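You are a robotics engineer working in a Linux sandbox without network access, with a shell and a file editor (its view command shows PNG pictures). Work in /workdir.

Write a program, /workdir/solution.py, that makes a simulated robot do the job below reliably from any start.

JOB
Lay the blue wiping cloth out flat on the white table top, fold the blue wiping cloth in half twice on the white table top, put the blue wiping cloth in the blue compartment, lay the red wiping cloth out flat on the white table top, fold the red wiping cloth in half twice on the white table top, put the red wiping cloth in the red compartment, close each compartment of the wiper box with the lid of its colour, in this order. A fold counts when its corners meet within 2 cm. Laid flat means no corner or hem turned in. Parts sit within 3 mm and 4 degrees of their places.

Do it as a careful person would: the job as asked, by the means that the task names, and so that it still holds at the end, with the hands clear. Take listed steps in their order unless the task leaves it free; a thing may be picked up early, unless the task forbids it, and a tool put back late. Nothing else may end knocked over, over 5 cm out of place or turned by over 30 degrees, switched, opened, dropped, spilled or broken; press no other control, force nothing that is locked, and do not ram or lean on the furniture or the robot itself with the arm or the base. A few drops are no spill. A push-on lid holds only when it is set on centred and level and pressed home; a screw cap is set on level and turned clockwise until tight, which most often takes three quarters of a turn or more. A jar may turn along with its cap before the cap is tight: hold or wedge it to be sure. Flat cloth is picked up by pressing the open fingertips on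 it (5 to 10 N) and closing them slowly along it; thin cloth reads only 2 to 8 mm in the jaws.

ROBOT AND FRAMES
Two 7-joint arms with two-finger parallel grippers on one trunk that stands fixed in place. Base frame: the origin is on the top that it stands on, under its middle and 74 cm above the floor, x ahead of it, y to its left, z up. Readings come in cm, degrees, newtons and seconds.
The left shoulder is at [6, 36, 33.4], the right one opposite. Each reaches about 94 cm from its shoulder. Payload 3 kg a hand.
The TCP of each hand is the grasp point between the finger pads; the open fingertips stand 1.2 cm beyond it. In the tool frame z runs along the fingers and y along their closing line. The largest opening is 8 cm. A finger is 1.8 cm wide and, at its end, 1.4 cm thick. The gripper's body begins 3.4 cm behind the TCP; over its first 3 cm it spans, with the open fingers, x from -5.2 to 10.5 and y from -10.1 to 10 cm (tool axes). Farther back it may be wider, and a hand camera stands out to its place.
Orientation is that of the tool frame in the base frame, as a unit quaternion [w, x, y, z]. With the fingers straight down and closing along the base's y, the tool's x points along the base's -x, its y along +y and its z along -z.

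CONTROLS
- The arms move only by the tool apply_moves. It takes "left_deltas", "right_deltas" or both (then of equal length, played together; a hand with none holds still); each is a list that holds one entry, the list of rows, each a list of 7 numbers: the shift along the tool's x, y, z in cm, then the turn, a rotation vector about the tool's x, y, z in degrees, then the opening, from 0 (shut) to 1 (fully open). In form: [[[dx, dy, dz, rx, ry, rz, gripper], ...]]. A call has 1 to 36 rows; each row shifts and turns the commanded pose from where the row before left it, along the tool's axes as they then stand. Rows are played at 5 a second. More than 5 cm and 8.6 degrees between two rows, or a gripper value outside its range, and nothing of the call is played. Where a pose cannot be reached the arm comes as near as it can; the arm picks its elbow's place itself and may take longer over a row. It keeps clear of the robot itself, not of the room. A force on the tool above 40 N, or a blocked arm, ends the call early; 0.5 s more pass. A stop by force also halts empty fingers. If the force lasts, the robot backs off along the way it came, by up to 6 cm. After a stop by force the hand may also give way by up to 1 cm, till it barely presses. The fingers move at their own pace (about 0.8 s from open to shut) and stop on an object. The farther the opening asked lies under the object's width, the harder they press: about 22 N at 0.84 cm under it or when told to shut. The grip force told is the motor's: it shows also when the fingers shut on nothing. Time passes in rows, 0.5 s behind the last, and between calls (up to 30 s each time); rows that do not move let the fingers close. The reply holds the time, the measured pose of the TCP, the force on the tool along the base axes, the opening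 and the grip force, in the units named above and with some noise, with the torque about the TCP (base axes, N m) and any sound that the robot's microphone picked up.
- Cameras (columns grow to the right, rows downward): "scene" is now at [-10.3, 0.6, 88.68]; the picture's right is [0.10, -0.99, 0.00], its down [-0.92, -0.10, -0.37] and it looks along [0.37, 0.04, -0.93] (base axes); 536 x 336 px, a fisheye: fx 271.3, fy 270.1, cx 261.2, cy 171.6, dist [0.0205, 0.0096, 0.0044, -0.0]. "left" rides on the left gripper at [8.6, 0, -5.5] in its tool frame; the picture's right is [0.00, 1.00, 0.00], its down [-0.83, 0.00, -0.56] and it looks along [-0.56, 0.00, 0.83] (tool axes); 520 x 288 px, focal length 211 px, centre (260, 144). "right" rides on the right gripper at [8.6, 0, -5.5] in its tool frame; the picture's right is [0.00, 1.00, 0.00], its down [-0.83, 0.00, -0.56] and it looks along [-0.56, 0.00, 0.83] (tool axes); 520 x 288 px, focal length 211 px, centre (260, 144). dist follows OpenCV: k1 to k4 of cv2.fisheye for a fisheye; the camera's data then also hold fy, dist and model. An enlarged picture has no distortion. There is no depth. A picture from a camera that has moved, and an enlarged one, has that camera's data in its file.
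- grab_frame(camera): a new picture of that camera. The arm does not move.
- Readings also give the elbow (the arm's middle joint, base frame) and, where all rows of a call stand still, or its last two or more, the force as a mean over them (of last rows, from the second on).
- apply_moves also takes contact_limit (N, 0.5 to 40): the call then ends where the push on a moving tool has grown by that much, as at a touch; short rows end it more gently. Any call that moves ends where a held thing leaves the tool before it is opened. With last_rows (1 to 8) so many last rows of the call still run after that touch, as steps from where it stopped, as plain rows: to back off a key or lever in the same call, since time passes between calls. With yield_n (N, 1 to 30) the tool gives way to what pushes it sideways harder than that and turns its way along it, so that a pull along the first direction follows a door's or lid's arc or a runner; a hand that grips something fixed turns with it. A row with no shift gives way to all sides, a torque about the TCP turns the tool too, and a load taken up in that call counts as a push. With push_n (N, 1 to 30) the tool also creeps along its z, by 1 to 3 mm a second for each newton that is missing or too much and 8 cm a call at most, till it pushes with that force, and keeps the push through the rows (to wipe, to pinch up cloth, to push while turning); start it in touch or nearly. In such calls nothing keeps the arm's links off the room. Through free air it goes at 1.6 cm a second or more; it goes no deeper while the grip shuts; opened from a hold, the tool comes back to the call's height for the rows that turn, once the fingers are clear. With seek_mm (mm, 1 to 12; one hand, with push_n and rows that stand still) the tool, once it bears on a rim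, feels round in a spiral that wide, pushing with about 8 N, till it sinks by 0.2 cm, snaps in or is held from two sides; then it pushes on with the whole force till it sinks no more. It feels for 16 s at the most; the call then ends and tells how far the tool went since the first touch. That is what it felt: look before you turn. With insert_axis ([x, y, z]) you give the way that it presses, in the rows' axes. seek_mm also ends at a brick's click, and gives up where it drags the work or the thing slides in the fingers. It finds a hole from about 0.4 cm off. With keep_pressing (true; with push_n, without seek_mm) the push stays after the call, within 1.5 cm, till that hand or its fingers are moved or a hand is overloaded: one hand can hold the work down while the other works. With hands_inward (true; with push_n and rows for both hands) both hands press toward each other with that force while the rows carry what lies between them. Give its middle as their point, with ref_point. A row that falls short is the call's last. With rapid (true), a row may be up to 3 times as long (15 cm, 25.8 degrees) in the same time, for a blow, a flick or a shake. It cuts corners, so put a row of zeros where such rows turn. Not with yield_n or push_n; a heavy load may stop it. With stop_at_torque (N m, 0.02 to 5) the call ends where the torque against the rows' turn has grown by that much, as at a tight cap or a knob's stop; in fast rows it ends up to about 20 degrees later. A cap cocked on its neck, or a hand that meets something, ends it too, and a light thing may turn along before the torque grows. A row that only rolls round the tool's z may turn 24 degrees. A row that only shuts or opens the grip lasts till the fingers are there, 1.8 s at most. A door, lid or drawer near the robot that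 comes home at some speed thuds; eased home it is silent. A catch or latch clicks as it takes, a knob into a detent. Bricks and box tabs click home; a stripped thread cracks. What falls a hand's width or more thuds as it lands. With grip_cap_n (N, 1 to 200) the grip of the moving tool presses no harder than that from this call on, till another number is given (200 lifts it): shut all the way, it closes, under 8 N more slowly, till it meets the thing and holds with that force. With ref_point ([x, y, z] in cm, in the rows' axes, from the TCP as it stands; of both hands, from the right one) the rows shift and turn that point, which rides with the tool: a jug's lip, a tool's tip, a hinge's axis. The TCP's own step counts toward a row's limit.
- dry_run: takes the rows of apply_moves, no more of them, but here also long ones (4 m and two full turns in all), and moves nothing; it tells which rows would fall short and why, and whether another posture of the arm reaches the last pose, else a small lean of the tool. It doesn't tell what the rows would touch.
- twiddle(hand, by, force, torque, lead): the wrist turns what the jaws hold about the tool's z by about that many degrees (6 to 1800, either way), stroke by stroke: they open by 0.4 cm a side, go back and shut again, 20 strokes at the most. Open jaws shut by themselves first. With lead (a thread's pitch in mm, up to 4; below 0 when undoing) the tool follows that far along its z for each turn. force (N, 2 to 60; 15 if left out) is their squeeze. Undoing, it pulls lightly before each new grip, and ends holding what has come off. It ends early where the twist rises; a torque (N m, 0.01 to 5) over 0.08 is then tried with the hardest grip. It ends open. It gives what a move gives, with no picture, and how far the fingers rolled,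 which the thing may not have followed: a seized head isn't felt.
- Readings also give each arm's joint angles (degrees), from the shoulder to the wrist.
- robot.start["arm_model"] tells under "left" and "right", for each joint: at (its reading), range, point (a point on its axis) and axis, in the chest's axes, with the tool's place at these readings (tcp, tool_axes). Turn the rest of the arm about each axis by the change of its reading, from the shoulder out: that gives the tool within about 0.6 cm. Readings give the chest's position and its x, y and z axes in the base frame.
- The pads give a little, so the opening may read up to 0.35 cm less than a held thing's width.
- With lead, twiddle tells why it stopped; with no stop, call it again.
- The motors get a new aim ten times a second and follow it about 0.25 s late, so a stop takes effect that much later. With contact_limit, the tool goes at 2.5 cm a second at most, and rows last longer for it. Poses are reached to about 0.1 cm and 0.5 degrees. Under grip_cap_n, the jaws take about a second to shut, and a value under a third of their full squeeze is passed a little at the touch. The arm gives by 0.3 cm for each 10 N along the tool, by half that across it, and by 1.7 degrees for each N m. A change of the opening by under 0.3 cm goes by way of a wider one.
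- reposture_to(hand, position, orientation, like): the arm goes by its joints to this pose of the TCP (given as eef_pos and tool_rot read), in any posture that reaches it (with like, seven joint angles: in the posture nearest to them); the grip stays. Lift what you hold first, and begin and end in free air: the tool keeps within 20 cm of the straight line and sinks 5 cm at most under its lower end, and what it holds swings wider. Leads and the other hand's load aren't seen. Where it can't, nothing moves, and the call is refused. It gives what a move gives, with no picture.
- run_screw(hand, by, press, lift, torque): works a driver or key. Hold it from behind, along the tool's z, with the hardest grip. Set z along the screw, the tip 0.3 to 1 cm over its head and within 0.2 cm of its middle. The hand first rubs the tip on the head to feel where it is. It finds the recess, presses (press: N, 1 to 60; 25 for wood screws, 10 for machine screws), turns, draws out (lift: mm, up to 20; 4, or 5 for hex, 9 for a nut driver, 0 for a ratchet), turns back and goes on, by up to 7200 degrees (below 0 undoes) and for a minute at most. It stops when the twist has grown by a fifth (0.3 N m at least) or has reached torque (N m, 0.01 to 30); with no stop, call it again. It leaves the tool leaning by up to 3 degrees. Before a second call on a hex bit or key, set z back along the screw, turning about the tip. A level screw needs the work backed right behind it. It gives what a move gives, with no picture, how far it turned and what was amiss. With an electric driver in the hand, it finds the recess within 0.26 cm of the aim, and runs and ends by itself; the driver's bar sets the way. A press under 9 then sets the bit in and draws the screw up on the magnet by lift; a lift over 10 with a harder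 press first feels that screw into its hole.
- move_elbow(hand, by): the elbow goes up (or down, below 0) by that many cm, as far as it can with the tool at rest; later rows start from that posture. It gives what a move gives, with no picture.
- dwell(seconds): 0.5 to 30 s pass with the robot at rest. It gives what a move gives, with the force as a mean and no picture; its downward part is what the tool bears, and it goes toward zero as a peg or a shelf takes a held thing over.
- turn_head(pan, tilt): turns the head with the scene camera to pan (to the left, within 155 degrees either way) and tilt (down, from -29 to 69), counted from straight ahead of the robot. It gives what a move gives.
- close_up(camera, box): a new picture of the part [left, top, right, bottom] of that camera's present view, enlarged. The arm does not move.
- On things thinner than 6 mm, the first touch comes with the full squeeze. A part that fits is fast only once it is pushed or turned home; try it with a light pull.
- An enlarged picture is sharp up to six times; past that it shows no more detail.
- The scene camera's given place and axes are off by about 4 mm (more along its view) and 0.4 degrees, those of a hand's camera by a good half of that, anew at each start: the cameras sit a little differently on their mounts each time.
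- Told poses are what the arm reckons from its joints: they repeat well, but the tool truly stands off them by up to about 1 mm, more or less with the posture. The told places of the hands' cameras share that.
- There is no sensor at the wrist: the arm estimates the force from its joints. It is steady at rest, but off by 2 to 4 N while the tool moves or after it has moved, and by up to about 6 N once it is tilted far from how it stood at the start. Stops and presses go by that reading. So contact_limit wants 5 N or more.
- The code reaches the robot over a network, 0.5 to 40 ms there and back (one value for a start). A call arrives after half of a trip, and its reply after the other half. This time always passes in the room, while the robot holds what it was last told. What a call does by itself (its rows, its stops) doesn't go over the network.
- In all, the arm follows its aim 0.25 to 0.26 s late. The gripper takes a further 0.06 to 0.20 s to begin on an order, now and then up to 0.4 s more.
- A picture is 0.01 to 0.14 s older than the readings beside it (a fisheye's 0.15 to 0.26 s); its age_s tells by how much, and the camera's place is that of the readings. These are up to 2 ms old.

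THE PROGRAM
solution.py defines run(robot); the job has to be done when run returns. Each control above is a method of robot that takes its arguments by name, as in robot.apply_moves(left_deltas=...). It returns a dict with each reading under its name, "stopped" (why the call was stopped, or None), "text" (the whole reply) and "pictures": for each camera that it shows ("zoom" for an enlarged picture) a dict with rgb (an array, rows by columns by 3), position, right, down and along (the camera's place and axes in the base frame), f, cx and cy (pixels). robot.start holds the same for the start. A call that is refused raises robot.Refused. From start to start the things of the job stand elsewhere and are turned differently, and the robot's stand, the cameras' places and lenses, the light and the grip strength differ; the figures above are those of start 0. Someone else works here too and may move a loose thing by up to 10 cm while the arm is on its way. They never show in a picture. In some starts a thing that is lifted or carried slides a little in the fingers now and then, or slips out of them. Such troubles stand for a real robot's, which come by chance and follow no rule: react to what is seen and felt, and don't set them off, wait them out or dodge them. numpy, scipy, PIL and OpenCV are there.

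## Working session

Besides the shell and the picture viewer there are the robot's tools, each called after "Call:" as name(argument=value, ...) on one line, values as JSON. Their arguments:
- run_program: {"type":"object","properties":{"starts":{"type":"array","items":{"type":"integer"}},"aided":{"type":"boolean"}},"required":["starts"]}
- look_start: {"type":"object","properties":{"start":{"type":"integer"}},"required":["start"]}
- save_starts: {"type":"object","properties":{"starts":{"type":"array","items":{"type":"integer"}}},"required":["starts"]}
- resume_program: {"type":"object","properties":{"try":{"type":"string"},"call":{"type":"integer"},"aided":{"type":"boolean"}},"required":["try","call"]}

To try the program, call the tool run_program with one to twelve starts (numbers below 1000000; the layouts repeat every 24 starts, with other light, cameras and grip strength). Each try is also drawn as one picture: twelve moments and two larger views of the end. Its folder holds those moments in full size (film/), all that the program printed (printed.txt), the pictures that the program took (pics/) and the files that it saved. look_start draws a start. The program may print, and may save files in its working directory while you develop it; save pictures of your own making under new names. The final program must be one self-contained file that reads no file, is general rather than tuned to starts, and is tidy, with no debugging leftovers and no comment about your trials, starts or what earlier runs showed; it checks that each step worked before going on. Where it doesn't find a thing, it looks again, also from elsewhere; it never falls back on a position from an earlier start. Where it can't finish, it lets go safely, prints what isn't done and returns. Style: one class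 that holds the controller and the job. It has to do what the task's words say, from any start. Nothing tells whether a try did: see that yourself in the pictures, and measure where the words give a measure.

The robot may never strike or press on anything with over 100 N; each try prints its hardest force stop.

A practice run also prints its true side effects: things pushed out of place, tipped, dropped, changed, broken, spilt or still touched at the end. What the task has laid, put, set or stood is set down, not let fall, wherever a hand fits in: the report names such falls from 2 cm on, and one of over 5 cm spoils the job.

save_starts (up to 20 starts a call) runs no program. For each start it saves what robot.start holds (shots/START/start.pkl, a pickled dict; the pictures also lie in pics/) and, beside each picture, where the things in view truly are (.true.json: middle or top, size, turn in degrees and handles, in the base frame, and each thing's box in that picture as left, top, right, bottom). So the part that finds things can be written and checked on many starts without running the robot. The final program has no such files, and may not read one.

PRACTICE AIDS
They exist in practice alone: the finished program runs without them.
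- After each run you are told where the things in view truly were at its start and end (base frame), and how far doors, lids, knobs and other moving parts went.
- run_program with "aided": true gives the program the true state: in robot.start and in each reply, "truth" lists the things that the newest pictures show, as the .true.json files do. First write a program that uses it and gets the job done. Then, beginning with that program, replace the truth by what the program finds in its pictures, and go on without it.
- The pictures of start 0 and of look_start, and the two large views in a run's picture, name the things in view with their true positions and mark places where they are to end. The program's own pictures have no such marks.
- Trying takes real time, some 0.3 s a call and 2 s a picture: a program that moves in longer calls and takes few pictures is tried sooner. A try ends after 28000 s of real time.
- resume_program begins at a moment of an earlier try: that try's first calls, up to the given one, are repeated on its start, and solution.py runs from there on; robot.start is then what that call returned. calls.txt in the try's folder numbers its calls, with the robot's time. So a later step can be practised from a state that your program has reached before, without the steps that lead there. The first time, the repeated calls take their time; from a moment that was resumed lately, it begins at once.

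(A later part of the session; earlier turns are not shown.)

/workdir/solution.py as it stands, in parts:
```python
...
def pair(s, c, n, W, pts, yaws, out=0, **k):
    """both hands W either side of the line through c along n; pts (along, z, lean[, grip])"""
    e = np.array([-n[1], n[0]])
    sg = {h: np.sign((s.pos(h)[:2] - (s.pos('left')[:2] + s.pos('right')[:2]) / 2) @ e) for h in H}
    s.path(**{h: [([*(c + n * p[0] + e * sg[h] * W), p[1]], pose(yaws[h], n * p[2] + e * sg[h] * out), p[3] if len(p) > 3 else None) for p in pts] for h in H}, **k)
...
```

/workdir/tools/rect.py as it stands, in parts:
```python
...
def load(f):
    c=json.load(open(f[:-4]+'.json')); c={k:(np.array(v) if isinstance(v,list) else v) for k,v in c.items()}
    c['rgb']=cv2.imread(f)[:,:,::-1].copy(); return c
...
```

View /workdir/view/a.png

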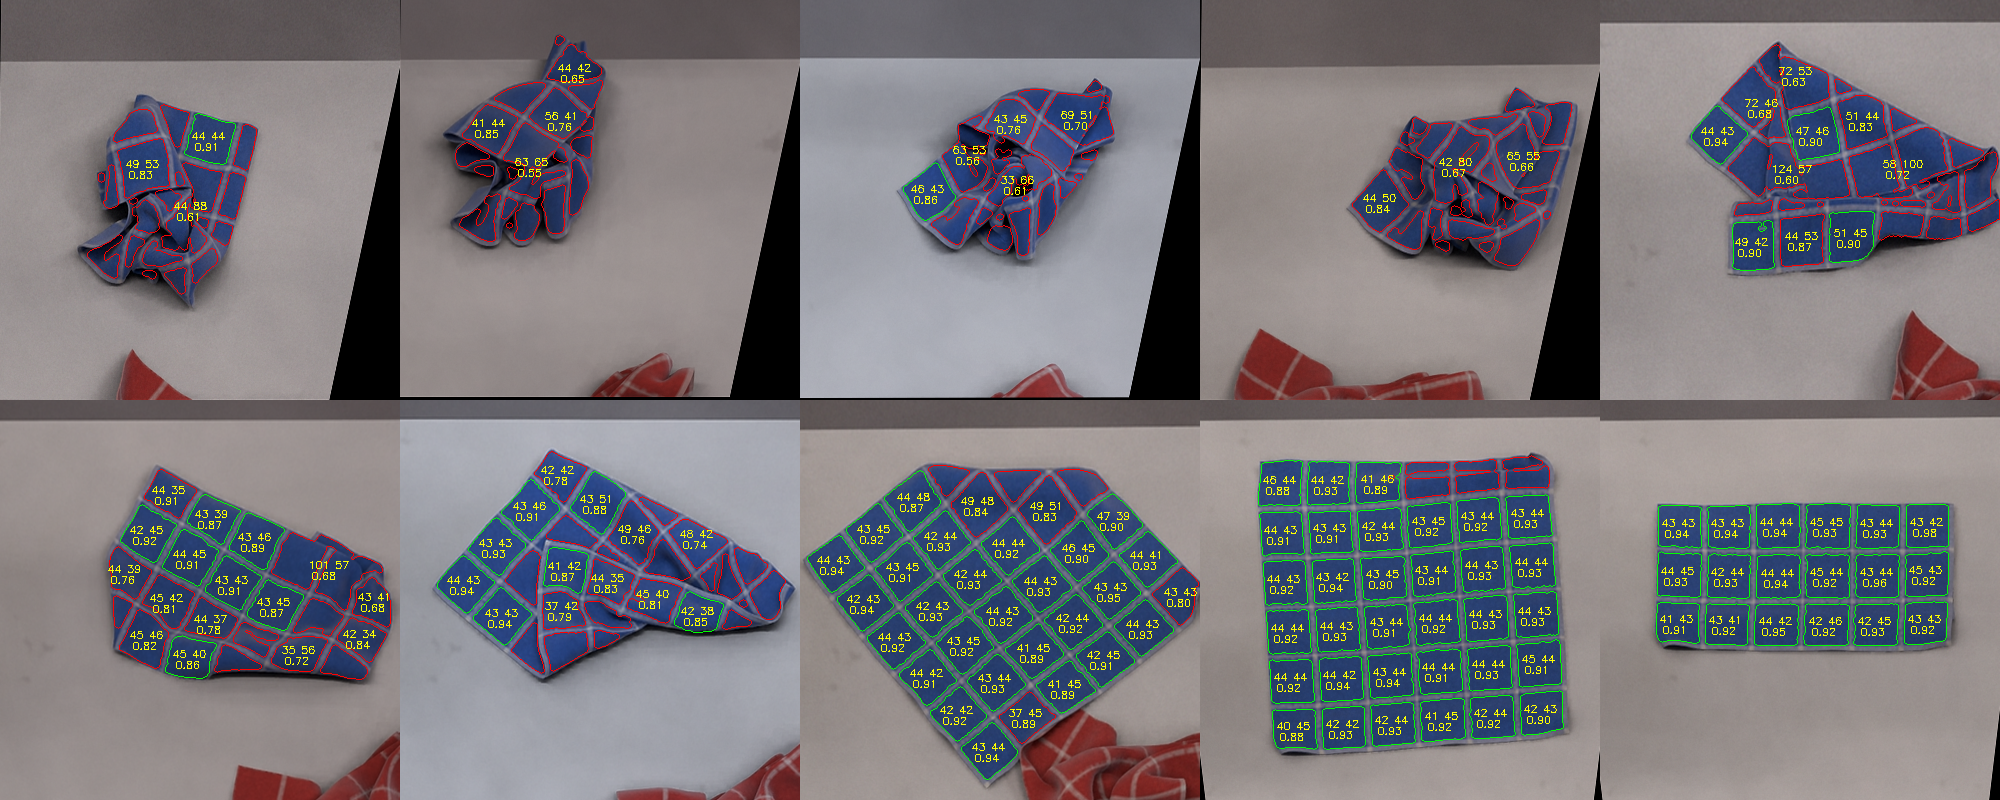

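```bash
cd /workdir && cat > core.py <<'EOF'
"""Flatten, fold and stow two wiping cloths, then close the wiper box with its two lids."""
from types import SimpleNamespace

import cv2
import numpy as np
from scipy.spatial.transform import Rotation

HANDS = ("right", "left")
SIDE = {"right": -1, "left": 1}
SHOULDER = {"right": np.array([6.0, -36.0]), "left": np.array([6.0, 36.0])}
REST_POSTURE = [-9, -25, 0, 157, 0, 48, -99]
AHEAD, LEFT = np.eye(2)
CLOTH, CELL = 30.0, 5.0         # side of a cloth and of one square of its check, cm
TOUCH = 1.4                     # height of the TCP when the fingertips meet one layer of cloth
EMPTY = 0.08                    # shut jaws that read less than this hold nothing


def unit(vector):
    return np.asarray(vector, float) / (np.linalg.norm(vector) + 1e-9)


def across(vector):
    return np.array([-vector[1], vector[0]])


def bearing(vector):
    return np.degrees(np.arctan2(vector[1], vector[0]))


def heading(degrees):
    return np.array([np.cos(np.radians(degrees)), np.sin(np.radians(degrees))])


def nearest_turn(angle, to, period):
    return (angle - to + period / 2) % period - period / 2 + to


def disc(size):
    return cv2.getStructuringElement(cv2.MORPH_ELLIPSE, (int(size) | 1, int(size) | 1))


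def pose(xy=(np.nan, np.nan), z=np.nan, yaw=np.nan, lean=(np.nan, np.nan), gap=np.nan):
    """A waypoint; what is left out stays as it is. lean tips the wrist that way, in degrees."""
    return np.array([*xy, z, yaw, *lean, gap], float)


def attitude(waypoint):
    """The tool's orientation at a waypoint: fingers down, turned by yaw, then leant."""
    return (Rotation.from_rotvec([-waypoint[5], waypoint[4], 0], degrees=True)
            * Rotation.from_euler("z", waypoint[3], degrees=True) * Rotation.from_quat([0, 1, 0, 0]))


class WiperJob:
    """The controller of the robot and the job that it does."""

    def __init__(self, robot):
        self.robot = robot
        self.state = dict(robot.start)
        self.aim = {hand: pose(yaw=0, gap=8) for hand in HANDS}
        for hand in HANDS:
            self.adopt_pose(hand)
        self.scene_shift = np.zeros(2)      # error of the scene camera on the table, from the hand cameras
        self.box_side = None                # y of the box wall that faces the cloths
        self.table_end = None               # x of the far edge of the table
        self.lane = None                    # y of the middle of the place where cloths are worked

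    # ------------------------------------------------------------------ motion

    def call(self, control, **arguments):
        reply = getattr(self.robot, control)(**arguments)
        self.state.update(reply)
        return reply

    def position(self, hand):
        return np.array(self.state[hand + "_eef_pos"], float)

    def width(self, hand):
        return self.state[hand + "_gripper_width"]

    def adopt_pose(self, hand):
        """Take the measured pose as the one that the next rows start from."""
        turn = Rotation.from_quat(np.roll(self.state[hand + "_tool_rot"], -1))
        up = turn.apply([0, 0, -1])
        lean = unit(up[:2]) * np.degrees(np.arccos(min(1.0, up[2])))
        upright = Rotation.from_rotvec([lean[1], -lean[0], 0], degrees=True) * turn
        yaw = nearest_turn(bearing(upright.apply([-1, 0, 0])), self.aim[hand][3], 360)
        place = self.position(hand)
        self.aim[hand] = pose(place[:2], place[2], yaw, lean, self.aim[hand][6])

    def move(self, paths, step=4.8, hold=0, **options):
        """Lead the hands through their waypoints in step with each other; tell whether they arrived."""
        tracks = {hand: [self.aim[hand]] for hand in paths}
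        for index in range(max(map(len, paths.values()))):
            goals, count = {}, 1
            for hand, path in paths.items():
                last, goal = tracks[hand][-1], path[min(index, len(path) - 1)]
                goals[hand] = np.where(np.isnan(goal), last, goal)
                change = goals[hand] - last
                count = max(count, np.linalg.norm(change[:3]) / step, np.linalg.norm(change[3:6]) / 7.5)
            for hand, track in tracks.items():
                track.extend(np.linspace(track[-1], goals[hand], int(np.ceil(count)) + 1)[1:])
        rows = {}
        for hand, track in tracks.items():
            track.extend([track[-1]] * hold)
            rows[hand] = [[*attitude(a).inv().apply(b[:3] - a[:3]).tolist(),
                           *(attitude(a).inv() * attitude(b)).as_rotvec(degrees=True).tolist(),
                           float(np.clip(b[6] / 8, 0, 1))] for a, b in zip(track, track[1:])]
        total = max(map(len, rows.values()))
        for first in range(0, total, 36):
            last = min(total, first + 36)
            deltas = {hand + "_deltas": [rows[hand][first:last]] for hand in paths}
            reply = self.call("apply_moves", **deltas, **options)
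            arrived = not reply["stopped"]
            for hand, track in tracks.items():
                self.aim[hand] = track[last]
                if reply["stopped"]:
                    self.aim[hand] = min(track[first:last + 1],
                                         key=lambda point: np.linalg.norm(point[:3] - self.position(hand)))
                if reply["stopped"] or np.linalg.norm(self.position(hand) - track[last][:3]) > 1.5:
                    self.adopt_pose(hand)
                    arrived = False
            if not arrived:
                return False
        return True

    @staticmethod
    def easy_lean(hand, xy):
        """Near its own shoulder an arm reaches the table only with the wrist leant outward."""
        outward = xy - SHOULDER[hand]
        return unit(outward) * np.clip(2.5 * (33 - np.linalg.norm(outward)), 0, 38)

    def arc(self, hand, goal, clear):
        """Waypoints that lift a hand to a clear height and swing it round its shoulder to the goal."""
        start = self.aim[hand].copy()
        start[2] = max(start[2], clear)
        goal = np.where(np.isnan(goal), start, goal)
        first, last = start[:2] - SHOULDER[hand], goal[:2] - SHOULDER[hand]
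        shares = np.linspace(0, 1, 2 + int(abs(bearing(last) - bearing(first)) // 25))
        path = [start + share * (goal - start) for share in shares]
        for share, point in zip(shares, path):
            reach = np.interp(share, [0, 1], [np.linalg.norm(first), np.linalg.norm(last)])
            point[:2] = SHOULDER[hand] + reach * heading(np.interp(share, [0, 1], [bearing(first), bearing(last)]))
        return path

    def travel(self, goals, clear=10):
        return self.move({hand: self.arc(hand, goal, clear) for hand, goal in goals.items()})

    def park(self):
        """Take both open hands out of the scene camera's way, with the elbows in their rest posture."""
        goals = {hand: pose((44, 42 * SIDE[hand]), 25, -90 * SIDE[hand], (0, 0), 4) for hand in HANDS}
        away = {hand: goal for hand, goal in goals.items() if np.abs(self.aim[hand] - goal).max() > 1}
        if away:
            self.travel(away)
        for hand, goal in goals.items():
            astray = np.linalg.norm(self.position(hand) - goal[:3]) > 2
            if astray or abs(self.state[hand + "_joint angles"][2]) > 20:
                try:
                    self.call("reposture_to", hand=hand, position=goal[:3].tolist(),
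                              orientation=np.roll(attitude(goal).as_quat(), 1).tolist(), like=REST_POSTURE)
                    self.aim[hand] = goal
                    self.adopt_pose(hand)
                except self.robot.Refused:
                    self.travel({hand: goal}, clear=20)

    # ------------------------------------------------------------------ pictures

    @staticmethod
    def project(camera, points):
        rays = np.asarray(points, float) - camera["position"]
        x, y, z = rays @ camera["right"], rays @ camera["down"], rays @ camera["along"]
        if camera.get("model") == "fisheye":
            radius = np.hypot(x, y) + 1e-9
            angle = np.arctan2(radius, z)
            scale = angle * np.polyval([*camera["dist"][::-1], 1], angle ** 2) / radius
        else:
            scale = 1 / np.maximum(z, 1e-3)
        return np.stack([camera["cx"] + camera["f"] * x * scale,
                         camera["cy"] + camera.get("fy", camera["f"]) * y * scale], -1)

    def picture(self, camera):
        return self.call("grab_frame", camera=camera)["pictures"][camera]

    def top_view(self, camera, low, high, scale, height=0.2, shift=(0, 0)):
        """The picture drawn onto a level plane; columns run along x and rows along y, scale a cm."""
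        x, y = np.meshgrid(*(np.arange(low[k], high[k], 1 / scale) - shift[k] for k in (0, 1)))
        pixels = self.project(camera, np.stack([x, y, np.full_like(x, height)], -1)).astype(np.float32)
        image = cv2.remap(np.ascontiguousarray(camera["rgb"]), pixels, None, cv2.INTER_LINEAR)
        image = cv2.GaussianBlur(image.astype(np.float32), (0, 0), 0.07 * scale)
        bright = image.max(2)
        table = (bright - image.min(2) < 0.25 * bright) & (bright > 30)
        white = np.median(image[table & (bright >= np.median(bright[table]))], 0) if table.any() else 160
        return SimpleNamespace(image=image / white, low=np.asarray(low, float), scale=scale)

    @staticmethod
    def tint(view, colour):
        """How blue or how red each pixel is, whatever its brightness."""
        red, green, blue = np.moveaxis(view.image, 2, 0)
        strong, weak = (blue, red) if colour == "blue" else (red, np.maximum(green, blue))
        return (strong - weak) / (strong + weak + 0.1)

    @staticmethod
    def sample(view, layer, points):
        """A layer of a view at these points of the table; zero outside of the view."""
        x, y = np.moveaxis(np.round((points - view.low) * view.scale).astype(int), -1, 0)
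        inside = (x >= 0) & (y >= 0) & (x < layer.shape[1]) & (y < layer.shape[0])
        return layer[y * inside, x * inside] * inside

    @staticmethod
    def outlines(view, mask, least):
        """The outlines, in cm, of the patches of a mask that cover at least that area; largest first."""
        contours = cv2.findContours(mask.astype(np.uint8), cv2.RETR_EXTERNAL, cv2.CHAIN_APPROX_NONE)[0]
        outlines = [(contour[:, 0] / view.scale + view.low).astype(np.float32) for contour in contours]
        return sorted((line for line in outlines if cv2.contourArea(line) >= least), key=cv2.contourArea, reverse=True)

    def survey(self):
        """Find the side of the box and the far edge of the table, which bound the work place."""
        view = self.top_view(self.picture("scene"), (5, 15), (70, 80), 3, height=0.4)
        patches = [line for colour in ("blue", "red")
                   for line in self.outlines(view, self.tint(view, colour) > 0.3, 100)]
        if not patches:
            return False
        self.box_side = min(np.percentile(line[:, 1], 90) for line in patches) - 18.8
        self.lane = self.box_side - 31
        view = self.top_view(self.state["pictures"]["scene"], (50, self.lane - 20), (75, self.lane + 25), 4, height=0)
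        bright = np.median(view.image.mean(2), 0)
        self.table_end = 50 + (np.argmax(bright[:-4] - bright[4:]) + 2) / 4
        return True

    # ------------------------------------------------------------------ seeing cloth

    def mark_cloth(self, view, colour):
        """Add to a view where the cloth is, and where it is without the white lines of its check."""
        tint = self.tint(view, colour)
        view.mask = cv2.morphologyEx((tint > 0.2).astype(np.uint8), cv2.MORPH_CLOSE, disc(1.1 * view.scale))
        plain = (tint > 0.2) & (tint > 0.72 * cv2.morphologyEx(tint, cv2.MORPH_CLOSE, disc(1.3 * view.scale)))
        view.plain = cv2.morphologyEx(plain.astype(np.uint8), cv2.MORPH_OPEN, disc(0.7 * view.scale))
        return view

    def rough_outline(self, scene, colour):
        view = self.top_view(scene, (5, -60), (self.table_end + 5, self.box_side - 0.5), 3, shift=self.scene_shift)
        outlines = self.outlines(view, self.mark_cloth(view, colour).mask, 40)
        return outlines[0] if outlines else None

    def find_cloth(self, colour):
        """A sharp top view of the cloth with its outline and its flat facets, or None."""
        self.park()
        for pan in (None, -35, 25, 0):
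            if pan is not None:
                self.call("turn_head", pan=pan, tilt=58)
            self.scene = self.picture("scene")
            outline = self.rough_outline(self.scene, colour)
            if outline is None:
                continue
            low, high = outline.min(0) - 4, outline.max(0) + 4
            pixels = self.project(self.scene, np.c_[outline - self.scene_shift, np.zeros(len(outline))])
            size = np.array(self.scene["rgb"].shape[1::-1])
            half = min(np.ptp(pixels, axis=0).max() / 2 + 10, size[1] / 2)
            middle = np.clip((pixels.min(0) + pixels.max(0)) / 2, half, size - half)
            box = [int(value) for value in (*(middle - half), *(middle + half))]
            zoom = self.call("close_up", camera="scene", box=box)["pictures"]["zoom"]
            cloth = self.read_cloth(self.top_view(zoom, low, high, 10, shift=self.scene_shift), colour)
            if cloth:
                return cloth
        return None

    def read_cloth(self, view, colour):
        outlines = self.outlines(view, self.mark_cloth(view, colour).mask, 40)
        if not outlines:
            return None
        moments = cv2.moments(outlines[0])
        view.colour, view.outline, view.area = colour, outlines[0], moments["m00"]
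        view.middle = np.array([moments["m10"], moments["m01"]]) / moments["m00"]
        view.facets = self.facets(view)
        return view

    def facets(self, view):
        """The flat pieces of a cloth, largest first: whole squares of the check that share one lattice."""
        squares = []
        for outline in self.outlines(view, view.plain, 12):
            middle, sides, angle = cv2.minAreaRect(outline)
            if 3.6 < min(sides) and max(sides) < 5.2 and cv2.contourArea(outline) > 0.84 * sides[0] * sides[1]:
                squares.append((np.array(middle), angle))
        facets = []
        while squares:
            found = [(*squares.pop(), (0, 0))]
            for middle, angle, cell in found:
                for turn, (di, dj) in enumerate(((1, 0), (0, 1), (-1, 0), (0, -1))):
                    expected = middle + CELL * heading(angle + 90 * turn)
                    for index, (other, other_angle) in enumerate(squares):
                        other_angle = nearest_turn(other_angle, angle, 90)
                        if np.linalg.norm(other - expected) < 0.9 and abs(other_angle - angle) < 12:
                            found.append((squares.pop(index)[0], other_angle, (cell[0] + di, cell[1] + dj)))
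                            break
            middles, angles, cells = (np.array(column) for column in zip(*found))
            seen, ideal = (middles - middles.mean(0)) @ [1, 1j], (cells - cells.mean(0)) @ [1, 1j]
            first = heading(np.angle(seen @ ideal.conj(), deg=True) if len(found) > 1 else angles[0])
            axes = np.array([first, across(first)])
            facets.append(SimpleNamespace(axes=axes, cells=cells, middles=middles,
                                          origin=middles.mean(0) - CELL * cells.mean(0) @ axes))
        return sorted(facets, key=lambda facet: -len(facet.cells))

    def borders_table(self, cloth, middle, outward):
        """Whether bare table lies beyond that side of a square of the check."""
        band = [middle + depth * outward + along * across(outward) for depth in (3.2, 4.2) for along in (-1.5, 0, 1.5)]
        return self.sample(cloth, cloth.mask, np.array(band)).sum() <= 1

    def free_hems(self, cloth):
        """Rows of flat squares along the outline, with the way into the cloth and which ends are corners."""
        hems = []
        for facet in cloth.facets:
            for way in np.array([(1, 0), (0, 1), (-1, 0), (0, -1)]):
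                outward = way @ facet.axes
                along = across(outward) * (1 if across(outward)[1] > 0 else -1)
                outermost = facet.middles[facet.cells @ way == (facet.cells @ way).max()]
                row = sorted((m for m in outermost if self.borders_table(cloth, m, outward)), key=lambda m: m @ along)
                if row:
                    corners = [self.borders_table(cloth, row[0], -along), self.borders_table(cloth, row[-1], along)]
                    hems.append(SimpleNamespace(row=row, inward=-outward, along=along, corners=corners, facet=facet))
        return hems

    def rectangle(self, cloth, cells):
        """Where the largest facet lies if it spans that many squares, and how far the outline strays from that."""
        if not cloth.facets:
            return None
        facet = cloth.facets[0]
        span = np.ptp(facet.cells, axis=0) + 1
        if sorted(span) != sorted(cells):
            return None
        middle = facet.origin + CELL * (facet.cells.min(0) + facet.cells.max(0)) / 2 @ facet.axes
        half = span * CELL / 2 - 0.25
        border = [np.roll([side, along], k) for k in (0, 1) for side in (-1, 1) for along in np.linspace(-1, 1, 31)]
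        depths = [cv2.pointPolygonTest(cloth.outline, tuple(point), True) for point in middle + (border * half) @ facet.axes]
        return SimpleNamespace(middle=middle, axes=facet.axes[np.argsort(-span)], squares=len(facet.cells),
                               lack=-min(depths), excess=max(depths))

    def lies_flat(self, cloth):
        square = self.rectangle(cloth, (6, 6))
        return bool(square) and square.squares >= 33 and square.lack < 0.8

    # ------------------------------------------------------------------ handling cloth

    def grasp_pose(self, hand, xy, closing, yaw_near=None, lean=(0, 0), gap=4):
        """The pose above a pinch that closes along that line, or None where the hand cannot work."""
        yaw = nearest_turn(bearing(closing) - 90, -70 * SIDE[hand] if yaw_near is None else yaw_near, 180)
        body = max((x * heading(yaw) + y * across(heading(yaw)))[1] for x in (-10.5, 5.2) for y in (-10, 10))
        reach = np.linalg.norm(xy - SHOULDER[hand])
        if not 19 < reach < 76 or xy[0] > self.table_end - 1.5 or xy[1] + body > self.box_side:
            return None
        return pose(xy, 10, yaw, self.easy_lean(hand, xy) + lean, gap)

    def cloth_shift(self, hand, cloth):
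        """How far the hand's camera sees the cloth from where the scene camera saw it; None if it looks different."""
        xy = self.aim[hand][:2]
        view = self.mark_cloth(self.top_view(self.picture(hand), xy - 7, xy + 7, 10), cloth.colour)
        steps = np.arange(-95, 95) / 10
        expected = self.sample(cloth, cloth.plain, xy + np.stack(np.meshgrid(steps, steps), -1))
        blurred = [cv2.GaussianBlur(layer.astype(np.float32), (0, 0), 2.5) for layer in (expected, view.plain)]
        _, likeness, _, place = cv2.minMaxLoc(cv2.matchTemplate(*blurred, cv2.TM_CCOEFF_NORMED))
        self.likeness = likeness
        return 2.5 - np.array(place) / 10 if likeness > 0.65 else None

    def pinch(self, grasps, cloth=None, thickness=0.0):
        """Press the open fingertips on the cloth and shut them; with a view of it, check and trim the aim first."""
        if not self.travel(grasps):
            return False
        spots = {hand: grasp[:2] for hand, grasp in grasps.items()}
        if cloth:
            shifts = {hand: self.cloth_shift(hand, cloth) for hand in grasps}
            if any(shift is None for shift in shifts.values()):
                return False
            spots = {hand: spots[hand] + shifts[hand] for hand in grasps}
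            self.scene_shift = np.clip(self.scene_shift + 0.7 * np.mean(list(shifts.values()), 0), -2, 2)
        self.move({hand: [pose(xy, TOUCH + thickness + 3), pose(z=TOUCH + thickness + 0.4)] for hand, xy in spots.items()},
                  step=3)
        heights = {hand: TOUCH + thickness - 0.15 for hand in grasps}
        for _ in range(8):
            self.move({hand: [pose(z=z)] for hand, z in heights.items()}, step=0.3)
            gives = {hand: self.position(hand)[2] - self.aim[hand][2] for hand in grasps}
            if all(0.17 < give < 0.35 for give in gives.values()):
                break
            heights = {hand: max(0.9, self.position(hand)[2] - 0.25) for hand in grasps}
        for _ in range(2):
            if self.move({hand: [pose(gap=0)] for hand in grasps}):
                break
        self.move({hand: [pose(z=self.position(hand)[2] + 1.5, gap=0)] for hand in grasps})
        if self.holding(grasps):
            return True
        self.let_go()
        return False

    def holding(self, hands):
        return all(self.width(hand) > EMPTY for hand in hands)

    def let_go(self):
        """Lower whatever the hands still hold onto the table and open them."""
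        shut = [hand for hand in HANDS if self.aim[hand][6] < 1]
        loaded = [hand for hand in shut if self.holding([hand])]
        if loaded:
            self.move({hand: [pose(z=min(self.aim[hand][2], 6))] for hand in shut}, step=3)
        if shut:
            self.move({hand: [pose(gap=5), pose(z=max(self.aim[hand][2], 10))] for hand in shut})

    def pair_paths(self, end, way, profile, splay=0):
        """Both hands abreast, as far apart as they are, along (distance before the end, height, lean, gap)."""
        apart = self.aim["left"][:2] - self.aim["right"][:2]
        turn = nearest_turn(bearing(across(way)) - bearing(apart), 0, 360)
        half = np.linalg.norm(apart) / 2 - 0.05
        return {hand: [pose(end - before * way + SIDE[hand] * half * across(way), z, self.aim[hand][3] + turn,
                            lean * way + SIDE[hand] * splay * across(way), gap)
                       for before, z, lean, gap in profile] for hand in HANDS}

    def carry_pair(self, middle, z, way, lean, splay=0):
        """Lift what both hands hold and turn it, evenly taut, until they stand abreast across that way."""
        start = (self.aim["left"] + self.aim["right"]) / 2
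        apart = self.aim["left"][:2] - self.aim["right"][:2]
        turn = nearest_turn(bearing(across(way)) - bearing(apart), 0, 360)
        paths = {hand: [] for hand in HANDS}
        for share in np.linspace(0, 1, 7)[1:]:
            spoke = heading(bearing(apart) + share * turn)
            centre = start[:2] + share ** 1.5 * (middle - start[:2])
            for hand in HANDS:
                paths[hand].append(pose(centre + SIDE[hand] * (np.linalg.norm(apart) / 2 - 0.1) * spoke,
                                        np.interp(share, [0, 0.67], [start[2], z]), self.aim[hand][3] + share * turn,
                                        share * lean * way + SIDE[hand] * splay * spoke
                                        + (1 - share) * start[4:6]))
        return self.move(paths, hold=3) and self.holding(HANDS)

    def hem_grasps(self, hem):
        """Pinches for both hands on a free hem, well apart and clear of its corners."""
        length = (hem.row[-1] - hem.row[0]) @ hem.along
        inset = float(np.clip((length - 12) / max(1, sum(hem.corners)), -1, self.inset - 2.5))
        spots = {hand: middle - 1.4 * hem.inward - SIDE[hand] * (inset if corner else -1) * hem.along
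                 for hand, middle, corner in zip(HANDS, (hem.row[0], hem.row[-1]), hem.corners)}
        apart = np.linalg.norm(spots["left"] - spots["right"])
        hem.splay = float(np.clip(1.5 * (20 - apart), 0, 12))
        grasps = {hand: self.grasp_pose(hand, xy, hem.inward, bearing(hem.along) - 90 - 90 * SIDE[hand],
                                        SIDE[hand] * hem.splay * hem.along) for hand, xy in spots.items()}
        usable = (apart > 11.5 and (apart > 18 or hem.along[1] > 0.5)
                  and all(grasp is not None and not self.easy_lean(hand, grasp[:2] + 4 * AHEAD).any()
                          for hand, grasp in grasps.items()))
        return grasps if usable else None

    def spread_by_hem(self, cloth, hem, grasps):
        """Hang the cloth from one hem and draw it out over the table."""
        if not self.pinch(grasps, cloth):
            return False
        end = np.array([self.table_end - 6, self.lane])
        lay = [(before, z, 20, 0) for before, z in
               ((31, 30.3), (26, 27.8), (20, 22.6), (13, 16.1), (7.5, 10.1), (3.7, 4.9), (2, 2.4), (0, 2.4))]
        if not (self.carry_pair(end - 31 * AHEAD, 33, AHEAD, 20, hem.splay)
                and self.move(self.pair_paths(end, AHEAD, lay, hem.splay), step=3)):
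            self.let_go()
            return False
        return self.move(self.pair_paths(end, AHEAD, [(-0.5, 2.4, 20, 3), (-6, 2.2, 15, 3)], hem.splay), step=1.2)

    def single_grasps(self, cloth):
        """Pinches for one hand, the best first: free corners and hems, then whatever sticks out farthest."""
        choices = []
        for hem in self.free_hems(cloth):
            for middle, corner, sign in zip((hem.row[0], hem.row[-1]), hem.corners, (1, -1)):
                spot = middle - 1.4 * hem.inward + corner * sign * 1.5 * hem.along
                choices.append((np.linalg.norm(spot - cloth.middle) + 3 + 10 * corner, spot, hem.inward, 4))
        for point in cv2.convexHull(cv2.approxPolyDP(cloth.outline, 0.7, True))[:, 0]:
            nearby = cloth.outline[np.linalg.norm(cloth.outline - point, axis=1) < 4]
            inward = unit(unit(nearby.mean(0) - point) + 0.5 * unit(cloth.middle - point))
            choices.append((np.linalg.norm(point - cloth.middle) - 2 + inward[0], point + 2.5 * inward, inward, 5))
        grasps = [self.grasp_pose("right", spot, inward, gap=gap)
                  for _, spot, inward, gap in sorted(choices, key=lambda choice: -choice[0])]
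        return [grasp for grasp in grasps if grasp is not None]

    def draw_out(self, grasp):
        """Let the cloth hang from one point and trail it over the table, so that its lowest corner lies free."""
        if not self.pinch({"right": grasp}, thickness=0.5):
            return False
        x = self.table_end - 16
        yaw = nearest_turn(0, grasp[3], 180)
        hang = [pose((max(grasp[0], 42), grasp[1]), 25, lean=(0, 0)), pose((x, self.lane + 8), 47, yaw),
                pose((x, self.lane + 18), 45)]
        trail = [pose((x, self.lane + y), z) for y, z in ((12, 38), (4, 28), (-18, 4), (-25, 2.6))]
        if not (self.move({"right": hang}, hold=2) and self.move({"right": trail}, step=4)):
            self.let_go()
            return False
        return self.move({"right": [pose(gap=4), pose((x, self.lane - 31), 2.6)]}, step=2)

    def clear_work_place(self, colour, cloth):
        """Set the other cloth aside if it is in the way and there is room; tell whether anything was tried."""
        outline = self.rough_outline(self.scene, colour)
        aside = np.array([self.table_end - 17, self.lane - 42])
        if outline is None or not ((outline[:, 0] > 18) & (outline[:, 1] > self.lane - 26)).any():
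            return False
        if cloth.outline[:, 1].min() < self.lane - 31 or cloth.middle[1] < self.lane - 12:
            return False
        spot = outline.mean(0)
        spot = SHOULDER["right"] + unit(spot - SHOULDER["right"]) * max(21, np.linalg.norm(spot - SHOULDER["right"]))
        if self.pinch({"right": self.grasp_pose("right", spot, across(spot - SHOULDER["right"]), 40, gap=7)}, thickness=1.0):
            via = SHOULDER["right"] + 24 * AHEAD
            self.move({"right": [pose(z=12), pose(via, 14, 0, self.easy_lean("right", via) * 1.2),
                                 pose(aside + 6 * AHEAD, 14, lean=(0, 0)), pose(z=5)]})
            self.let_go()
        return True

    def flatten(self, colour, other):
        """Work the cloth until it lies flat; give the view of it then, or None."""
        misses = 0
        for _ in range(self.rounds):
            cloth = self.find_cloth(colour)
            if not cloth:
                return None
            if other and self.clear_work_place(other, cloth):
                continue
            if self.lies_flat(cloth):
                return cloth
            hems = [(hem, self.hem_grasps(hem)) for hem in self.free_hems(cloth) if len(hem.row) > 1]
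            hems = sorted((pair for pair in hems if pair[1]), key=lambda pair: -self.hem_worth(pair[0]))
            singles = self.single_grasps(cloth)
            if hems and misses < 2:
                worked = self.spread_by_hem(cloth, *hems[misses % len(hems)])
            else:
                worked = bool(singles) and self.draw_out(singles[misses % len(singles)])
            misses = 0 if worked else misses + 1
        return None

    @staticmethod
    def hem_worth(hem):
        return (hem.row[-1] - hem.row[0]) @ hem.along + len(hem.row) + 4 * sum(hem.corners) + hem.along[1]

    def run(self):
        self.call("turn_head", pan=0, tilt=58)
        self.park()
        self.survey()
        self.flatten("blue", "red")


def run(robot):
    WiperJob(robot).run()
EOF
cat > dev.py <<'EOF'

import time, pickle, os, traceback
def R(x, n=1):
    return str(np.round(np.asarray(x, float), n).tolist()).replace(' ', '')
class Dev(WiperJob):
    inset = 4.5; rounds = 8
    def __init__(s, robot):
        s.lf = open('log.txt', 'w'); s.t0 = time.time(); s.n = 0; s.k = 0; s.truth = {}
        super().__init__(robot)
    def log(s, *a): print('[%d %.0f|%.0f]' % (s.k, s.state['time_s'], time.time() - s.t0), *a, file=s.lf, flush=True)
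    def call(s, control, **a):
        s.k += 1
        try: r = super().call(control, **a)
        except s.robot.Refused as e: s.log('>> REFUSED', control, e); raise
        if isinstance(r.get('truth'), list): s.truth.update({t['name']: t for t in r['truth']})
        if control in ('apply_moves', 'reposture_to'):
            for h in HANDS:
                if h + '_deltas' in a or a.get('hand') == h:
                    s.log(control[:3], h[0], R(r[h + '_eef_pos'], 2), 'F', R(r[h + '_wrist_force'], 0), 'w', r[h + '_gripper_width'], 'q', R(r[h + '_joint angles'], 0).replace('.0', ''))
            if r['stopped']: s.log('>> STOP', r['stopped'][:90])
            for l in r['text'].split('\n'):
                if 'reach' in l or 'sound' in l or 'heard' in l: s.log('>> !', l[:200])
        return r
    def tru(s, colour):
        t = s.truth.get(colour + ' wiping cloth')
        return '%s open %.2f top %.1f' % (R(t['own_corners']), t['lies_open'], t['top_z']) if t else ''
    def save(s, view, name, marks=()):
        im = np.clip(view.image * 190, 0, 255).astype(np.uint8)
        for p, c in marks: cv2.circle(im, tuple(int(v) for v in (np.asarray(p)[:2] - view.low) * view.scale), 4, c, -1)
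        s.n += 1; cv2.imwrite('v%02d_%s.png' % (s.n, name), im.transpose(1, 0, 2)[::-1, ::-1, ::-1])
    def find_cloth(s, colour):
        c = super().find_cloth(colour)
        if c:
            t = s.truth.get(colour + ' wiping cloth')
            s.save(c, 'c%d' % s.k, [(m, (0, 255, 0)) for f in c.facets for m in f.middles] + [(p, (255, 0, 255)) for p in (t['own_corners'] if t else [])])
            q = [(k, s.rectangle(c, k)) for k in ((6, 6), (6, 3), (3, 3))]
            s.log('>> see v%02d' % s.n, 'area %.0f' % c.area, [len(f.cells) for f in c.facets], *['%s lack %.1f exc %.1f' % (k, r.lack, r.excess) for k, r in q if r], s.tru(colour))
        return c
    def cloth_shift(s, hand, cloth):
        r = super().cloth_shift(hand, cloth); s.log('> shift', hand, r if r is None else R(r), '%.2f' % s.likeness); return r
    def pinch(s, grasps, *a, **k):
        r = super().pinch(grasps, *a, **k); s.log('>> pinch', r, *['%s %s w%.2f' % (h[0], R(g[[0, 1, 3]], 0).replace('.0', ''), s.width(h)) for h, g in grasps.items()]); return r
    def survey(s):
        r = super().survey(); s.log('>> survey', R([s.box_side, s.table_end])); return r
def run(robot):
    Dev(robot).run()
EOF
cat core.py dev.py > solution.py
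cat > tools/ov.py <<'EOF'
#!/usr/bin/env python3
# ov.py RUN [cell px] [first] [last] [starts..]: rows of saved views per start
import sys,glob,cv2,numpy as np,os,re
run=sys.argv[1]; S=int(sys.argv[2]) if len(sys.argv)>2 else 190
a=int(sys.argv[3]) if len(sys.argv)>3 else 0; b=int(sys.argv[4]) if len(sys.argv)>4 else 99
ds=sorted(glob.glob(f'/workdir/runs/{run}_*'),key=lambda d:int(d.split('start')[1]))
if len(sys.argv)>5: ds=[d for d in ds if d.split('start')[1] in sys.argv[5:]]
rows=[]; C=1900//S
for d in ds:
    r=[]
    for f in sorted(glob.glob(d+'/v*.png'))[a:b]:
        im=cv2.imread(f); k=min(S/max(im.shape[:2]),S/300); im=cv2.resize(im,None,fx=k,fy=k,interpolation=cv2.INTER_AREA)[:S,:S]
        c=np.full((S,S,3),90,np.uint8); c[:im.shape[0],:im.shape[1]]=im
        cv2.putText(c,d.split('start')[1]+' '+os.path.basename(f)[:-4],(2,11),0,0.38,(0,0,0),2); cv2.putText(c,d.split('start')[1]+' '+os.path.basename(f)[:-4],(2,11),0,0.38,(0,255,255),1); r.append(c)
    for i in range(0,len(r),C): rows.append(np.hstack(r[i:i+C]))
W=max(r.shape[1] for r in rows)
cv2.imwrite('/workdir/view/a.png',np.vstack([np.pad(r,((0,2),(0,W-r.shape[1]),(0,0))) for r in rows]))
EOF
chmod +x tools/ov.py; python3 -c "
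import pickle
for k in range(24):
    d=pickle.load(open(f'/workdir/shots/{k}/start.pkl','rb')); print(k,d['left_eef_pos'],d['left_tool_rot'],d['right_eef_pos'],d['right_tool_rot'], d['arm_model']['left']['point'][0],d['arm_model']['right']['point'][0])
" | head -24 | cut -c1-170
```

```text
0 [51.25, 38.28, 28.04] [0.0, 0.0, 1.0, 0.0] [62.12, -10.7, 35.42] [0.0, 0.0, 1.0, 0.0] [6.0, 36.0, 0.0] [6.0, -36.0, 0.0]
1 [54.83, 37.63, 34.93] [0.0, 0.0, 1.0, 0.0] [56.08, -4.04, 34.66] [0.0, 0.0, 1.0, 0.0] [6.0, 36.0, 0.0] [6.0, -36.0, 0.0]
2 [15.13, 76.98, 26.7] [0.0, 0.0, 1.0, 0.0] [63.6, -4.39, 29.21] [0.0, 0.0, 1.0, 0.0] [6.0, 36.0, 0.0] [6.0, -36.0, 0.0]
3 [14.88, 77.01, 26.23] [0.0, 0.0, 1.0, 0.0] [60.59, -10.46, 24.54] [0.0, 0.0, 1.0, 0.0] [6.0, 36.0, 0.0] [6.0, -36.0, 0.0]
4 [13.97, 77.23, 24.75] [0.0, 0.0, 1.0, 0.0] [64.67, 1.19, 25.39] [0.0, -0.001, 1.0, 0.0] [6.0, 36.0, 0.0] [6.0, -36.0, 0.0]
5 [15.34, 76.93, 33.51] [0.0, 0.0, 1.0, 0.0] [61.48, -8.41, 25.07] [0.001, 0.001, 1.0, 0.0] [6.0, 36.0, 0.0] [6.0, -36.0, 0.0]
6 [42.11, 35.81, 35.13] [0.0, 0.0, 1.0, 0.0] [55.64, -6.16, 33.9] [0.0, -0.001, 1.0, 0.0] [6.0, 36.0, 0.0] [6.0, -36.0, 0.0]
7 [15.08, 76.99, 34.39] [0.0, 0.0, 1.0, 0.0] [55.3, -8.83, 33.22] [0.0, 0.0, 1.0, 0.0] [6.0, 36.0, 0.0] [6.0, -36.0, 0.0]
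8 [15.2, 76.96, 26.81] [-0.001, 0.001, 1.0, 0.001] [63.47, -5.17, 24.97] [0.0, -0.001, 1.0, 0.0] [6.0, 36.0, 0.0] [6.0, -36.0, 0.0]
9 [15.25, 76.99, 32.97] [0.0, 0.001, 1.0, 0.0] [54.57, -4.01, 30.46] [0.0, 0.0, 1.0, 0.0] [6.0, 36.0, 0.0] [6.0, -36.0, 0.0]
10 [14.48, 77.13, 33.32] [0.0, 0.0, 1.0, 0.0] [48.47, -1.7, 32.04] [0.0, 0.0, 1.0, 0.0] [6.0, 36.0, 0.0] [6.0, -36.0, 0.0]
11 [15.36, 76.94, 25.77] [0.0, -0.001, 1.0, 0.0] [55.2, -9.4, 29.62] [0.0, 0.0, 1.0, 0.0] [6.0, 36.0, 0.0] [6.0, -36.0, 0.0]
12 [15.04, 77.0, 28.69] [0.0, 0.0, 1.0, 0.0] [51.05, -7.65, 34.46] [-0.001, 0.001, 1.0, 0.0] [6.0, 36.0, 0.0] [6.0, -36.0, 0.0]
13 [14.78, 77.0, 35.39] [0.0, 0.001, 1.0, -0.001] [55.18, -2.6, 26.69] [0.0, -0.001, 1.0, 0.0] [6.0, 36.0, 0.0] [6.0, -36.0, 0.0]
14 [47.68, 38.52, 33.99] [0.0, 0.0, 1.0, 0.0] [57.67, -1.62, 28.49] [0.0, 0.0, 1.0, 0.0] [6.0, 36.0, 0.0] [6.0, -36.0, 0.0]
15 [45.11, 33.15, 30.84] [0.0, 0.0, 1.0, 0.0] [57.87, -9.88, 32.95] [0.001, 0.0, 1.0, 0.0] [6.0, 36.0, 0.0] [6.0, -36.0, 0.0]
16 [14.97, 76.98, 27.2] [0.0, 0.0, 1.0, 0.0] [67.55, -2.86, 31.83] [0.0, 0.0, 1.0, 0.0] [6.0, 36.0, 0.0] [6.0, -36.0, 0.0]
17 [49.13, 45.84, 33.19] [0.001, 0.0, 1.0, 0.001] [60.56, -6.23, 25.02] [0.0, 0.0, 1.0, 0.0] [6.0, 36.0, 0.0] [6.0, -36.0, 0.0]
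18 [20.9, 75.24, 29.31] [0.0, 0.002, 1.0, 0.001] [65.45, -20.73, 30.17] [0.0, 0.0, 1.0, 0.0] [6.0, 36.0, 0.0] [6.0, -36.0, 0.0]
19 [15.09, 76.91, 27.56] [0.0, 0.001, 1.0, -0.001] [62.2, -3.3, 28.51] [0.0, 0.0, 1.0, 0.0] [6.0, 36.0, 0.0] [6.0, -36.0, 0.0]
20 [49.85, 40.53, 33.76] [0.001, -0.001, 1.0, 0.0] [53.42, -4.89, 29.93] [0.0, 0.0, 1.0, 0.001] [6.0, 36.0, 0.0] [6.0, -36.0, 0.0]
21 [15.37, 76.9, 35.46] [0.0, 0.0, 1.0, 0.0] [64.13, -5.71, 31.68] [-0.001, 0.0, 1.0, 0.002] [6.0, 36.0, 0.0] [6.0, -36.0, 0.0]
22 [15.06, 76.98, 29.91] [0.0, 0.0, 1.0, -0.001] [63.39, -0.49, 34.21] [0.0, 0.0, 1.0, 0.0] [6.0, 36.0, 0.0] [6.0, -36.0, 0.0]
23 [15.3, 76.86, 31.78] [0.0, 0.0, 1.0, -0.002] [53.63, -4.65, 33.91] [0.0, -0.001, 1.0, 0.0] [6.0, 36.0, 0.0] [6.0, -36.0, 0.0]
```

Call:
run_program(starts=[0,1,2,3,4,5], aided=true)

```text
start 0: the program ran to its end; ended at 118 s after 75 calls; force stops 0; side effects: none; picture: runs/019_start0/film.png
truly, at the start (base frame, cm): blue wiping cloth middle [46.9, -17.3, 1.9], its own corners [[46.6, -18.5, 0.1], [41.3, -10.6, 3.7], [46.6, -20.6, 1.6], [55.2, -24.3, 0.1]], 28% lying open; white table top top [19.5, 11.0, 0.0], turned 90.0 degrees; blue compartment top [48.3, 39.0, 0.4], turned 90.0 degrees; red wiping cloth middle [22.7, -24.1, 1.6], its own corners [[20.0, -35.4, 0.1], [25.0, -26.3, 0.1], [32.9, -14.7, 0.9], [12.3, -24.8, 0.1]], 31% lying open; red compartment top [28.7, 39.0, 0.4], turned 90.0 degrees; blue lid middle [23.8, 61.9, 1.8], turned -89.0 degrees; red lid middle [47.1, 64.1, 1.8], turned 87.0 degrees; wiper box middle [38.5, 39.0, 2.5], turned 90.0 degrees
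truly, at the end (base frame, cm): blue wiping cloth middle [42.9, -2.7, 0.2], its own corners [[29.2, -17.9, 1.0], [58.6, -16.0, 0.1], [57.0, 12.5, 0.1], [27.4, 11.2, 0.1]], 99% lying open; white table top top [19.5, 11.0, 0.0], turned 90.0 degrees; blue compartment top [48.3, 39.0, 0.4], turned 90.0 degrees; red wiping cloth middle [53.1, -43.6, 2.3], its own corners [[49.8, -46.2, 0.1], [55.6, -41.8, 0.3], [58.6, -47.6, 0.1], [47.7, -43.0, 0.1]], 18% lying open; red compartment top [28.7, 39.0, 0.4], turned 90.0 degrees; blue lid middle [23.8, 61.9, 1.8], turned -89.0 degrees; red lid middle [47.1, 64.1, 1.8], turned 87.0 degrees; wiper box middle [38.5, 39.0, 2.5], turned 90.0 degrees

start 1: the program ran to its end; ended at 188 s after 115 calls; force stops 0; side effects: none; picture: runs/019_start1/film.png
truly, at the start (base frame, cm): blue wiping cloth middle [51.4, -15.1, 1.9], its own corners [[49.2, -16.6, 0.1], [44.0, -8.7, 3.9], [46.9, -15.3, 5.4], [61.7, -17.9, 0.1]], 24% lying open; white table top top [19.5, 11.0, 0.0], turned 90.0 degrees; blue compartment top [48.3, 39.0, 0.4], turned 90.0 degrees; red wiping cloth middle [23.0, -21.0, 1.5], its own corners [[28.2, -31.5, 0.1], [26.8, -21.5, 0.1], [27.2, -8.1, 0.1], [13.8, -19.2, 0.1]], 33% lying open; red compartment top [28.7, 39.0, 0.4], turned 90.0 degrees; blue lid middle [25.6, 62.5, 1.8], turned 88.0 degrees; red lid middle [50.6, 64.0, 1.8], turned 90.0 degrees; wiper box middle [38.5, 39.0, 2.5], turned 90.0 degrees
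truly, at the end (base frame, cm): blue wiping cloth middle [43.0, -5.8, 0.8], its own corners [[26.0, -7.2, 1.8], [46.1, -5.0, 2.6], [59.0, 4.1, 1.3], [30.8, 4.2, 0.1]], 55% lying open; white table top top [19.5, 11.0, 0.0], turned 90.0 degrees; blue compartment top [48.3, 39.0, 0.4], turned 90.0 degrees; red wiping cloth middle [52.2, -44.6, 2.0], its own corners [[55.0, -52.8, 0.3], [57.3, -41.3, 0.2], [61.8, -42.6, 0.4], [52.3, -43.2, 0.1]], 21% lying open; red compartment top [28.7, 39.0, 0.4], turned 90.0 degrees; blue lid middle [25.6, 62.5, 1.8], turned 88.0 degrees; red lid middle [50.6, 64.0, 1.8], turned 90.0 degrees; wiper box middle [38.5, 39.0, 2.5], turned 90.0 degrees

start 2: the program ran to its end; ended at 188 s after 113 calls; force stops 1, the hardest at 40 N; side effects: none; picture: runs/019_start2/film.png
truly, at the start (base frame, cm): blue wiping cloth middle [49.1, -14.5, 1.8], its own corners [[47.6, -16.9, 0.1], [41.6, -11.1, 3.1], [47.3, -19.9, 2.8], [58.6, -18.5, 0.1]], 23% lying open; white table top top [19.5, 11.0, 0.0], turned 90.0 degrees; blue compartment top [48.3, 39.0, 0.4], turned 90.0 degrees; red wiping cloth middle [25.4, -19.7, 1.7], its own corners [[23.8, -28.5, 0.1], [27.9, -21.3, 0.1], [33.6, -8.3, 0.1], [16.9, -22.9, 0.1]], 29% lying open; red compartment top [28.7, 39.0, 0.4], turned 90.0 degrees; blue lid middle [22.4, 62.9, 1.8], turned -64.0 degrees; red lid middle [49.1, 63.2, 1.8], turned 92.0 degrees
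truly, at the end (base frame, cm): blue wiping cloth middle [45.0, -12.4, 1.2], its own corners [[44.2, -12.4, 0.1], [39.2, -24.0, 3.9], [48.0, -18.1, 0.9], [42.7, -1.5, 0.1]], 39% lying open; white table top top [19.5, 11.0, 0.0], turned 90.0 degrees; blue compartment top [48.3, 39.0, 0.4], turned 90.0 degrees; red wiping cloth middle [50.9, -43.4, 2.1], its own corners [[42.4, -45.7, 0.7], [47.0, -38.1, 0.2], [63.4, -42.2, -0.2], [45.0, -44.6, 1.3]], 22% lying open; red compartment top [28.7, 39.0, 0.4], turned 90.0 degrees; blue lid middle [22.4, 62.9, 1.8], turned -64.0 degrees; red lid middle [49.1, 63.2, 1.8], turned 92.0 degrees; wiper box middle [38.5, 39.0, 2.5], turned 90.0 degrees

start 3: the program ran to its end; ended at 183 s after 107 calls; force stops 0; side effects: none; picture: runs/019_start3/film.png
truly, at the start (base frame, cm): blue wiping cloth middle [48.5, -15.3, 1.8], its own corners [[47.1, -16.9, 0.1], [41.3, -9.3, 3.0], [44.9, -18.1, 5.2], [58.4, -21.1, 0.1]], 25% lying open; white table top top [19.5, 11.0, 0.0], turned 90.0 degrees; blue compartment top [48.3, 39.0, 0.4], turned 90.0 degrees; red wiping cloth middle [22.5, -16.7, 1.5], its own corners [[23.2, -27.4, 0.1], [26.2, -18.1, 0.1], [31.3, -6.5, 0.1], [14.7, -11.4, 0.1]], 32% lying open; red compartment top [28.7, 39.0, 0.4], turned 90.0 degrees; blue lid middle [14.7, 65.6, 1.8], turned 129.0 degrees; red lid middle [48.7, 61.6, 1.8], turned 94.0 degrees
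truly, at the end (base frame, cm): blue wiping cloth middle [44.7, -4.7, 0.5], its own corners [[29.3, -17.5, 0.1], [58.5, -19.1, 1.0], [58.7, 9.3, 1.1], [36.2, 7.2, 1.8]], 85% lying open; white table top top [19.5, 11.0, 0.0], turned 90.0 degrees; blue compartment top [48.3, 39.0, 0.4], turned 90.0 degrees; red wiping cloth middle [50.7, -44.2, 2.2], its own corners [[37.0, -46.2, 0.2], [54.0, -45.1, 0.5], [61.3, -45.2, 0.1], [52.3, -45.8, 0.4]], 20% lying open; red compartment top [28.7, 39.0, 0.4], turned 90.0 degrees; blue lid middle [14.7, 65.6, 1.8], turned 129.0 degrees; red lid middle [48.7, 61.6, 1.8], turned 94.0 degrees

start 4: the program ran to its end; ended at 211 s after 121 calls; force stops 3, the hardest at 40 N; side effects: none; picture: runs/019_start4/film.png
truly, at the start (base frame, cm): blue wiping cloth middle [47.4, -18.1, 1.9], its own corners [[46.9, -18.7, 0.1], [42.6, -7.7, 0.1], [44.3, -19.0, 5.0], [56.2, -20.0, 0.1]], 26% lying open; white table top top [19.5, 11.0, 0.0], turned 90.0 degrees; blue compartment top [48.3, 39.0, 0.4], turned 90.0 degrees; red wiping cloth middle [23.4, -16.2, 1.4], its own corners [[23.9, -26.2, 0.1], [26.6, -17.5, 0.1], [29.5, -3.4, 0.1], [12.9, -19.6, 0.1]], 32% lying open; red compartment top [28.7, 39.0, 0.4], turned 90.0 degrees; blue lid middle [15.4, 62.7, 1.8], turned 20.0 degrees; red lid middle [43.3, 73.7, 1.8], turned -37.0 degrees
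truly, at the end (base frame, cm): blue wiping cloth middle [45.7, -13.5, 0.8], its own corners [[47.8, -6.2, 0.3], [43.9, 3.9, 0.2], [56.4, -8.3, 0.1], [44.9, -25.8, 0.1]], 53% lying open; white table top top [19.5, 11.0, 0.0], turned 90.0 degrees; blue compartment top [48.3, 39.0, 0.4], turned 90.0 degrees; red wiping cloth middle [51.3, -43.6, 2.1], its own corners [[46.5, -44.3, 0.1], [52.4, -39.4, 0.1], [60.6, -48.0, 0.1], [47.7, -44.6, 1.2]], 21% lying open; red compartment top [28.7, 39.0, 0.4], turned 90.0 degrees; blue lid middle [15.4, 62.7, 1.8], turned 20.0 degrees; red lid middle [43.3, 73.7, 1.8], turned -37.0 degrees; wiper box middle [38.5, 39.0, 2.5], turned 90.0 degrees

start 5: the program ran to its end; ended at 186 s after 114 calls; force stops 3, the hardest at 44 N; side effects: none; picture: runs/019_start5/film.png
truly, at the start (base frame, cm): blue wiping cloth middle [50.5, -17.9, 1.8], its own corners [[48.8, -20.2, 0.1], [44.2, -11.9, 3.0], [48.5, -23.0, 1.6], [57.5, -23.9, 0.1]], 25% lying open; white table top top [19.5, 11.0, 0.0], turned 90.0 degrees; blue compartment top [48.3, 39.0, 0.4], turned 90.0 degrees; red wiping cloth middle [19.1, -20.8, 1.6], its own corners [[22.1, -32.5, 0.4], [21.9, -22.6, 0.1], [26.1, -8.3, 0.1], [9.3, -20.6, 0.1]], 32% lying open; red compartment top [28.7, 39.0, 0.4], turned 90.0 degrees; blue lid middle [17.1, 61.6, 1.8], turned 88.0 degrees; red lid middle [49.9, 61.5, 1.8], turned -95.0 degrees
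truly, at the end (base frame, cm): blue wiping cloth middle [45.3, 0.9, 0.8], its own corners [[49.2, 8.9, 2.2], [36.6, 8.0, 1.4], [33.5, -10.6, 1.3], [59.1, -10.4, 0.5]], 61% lying open; white table top top [19.5, 11.0, 0.0], turned 90.0 degrees; blue compartment top [48.3, 39.0, 0.4], turned 90.0 degrees; red wiping cloth middle [51.2, -42.4, 2.1], its own corners [[50.5, -44.3, 0.1], [49.6, -36.5, 0.1], [58.3, -48.7, 0.1], [46.6, -39.0, 0.4]], 18% lying open; red compartment top [28.7, 39.0, 0.4], turned 90.0 degrees; red lid middle [49.9, 61.5, 1.8], turned -95.0 degrees; wiper box middle [38.5, 39.0, 2.5], turned 90.0 degrees
```

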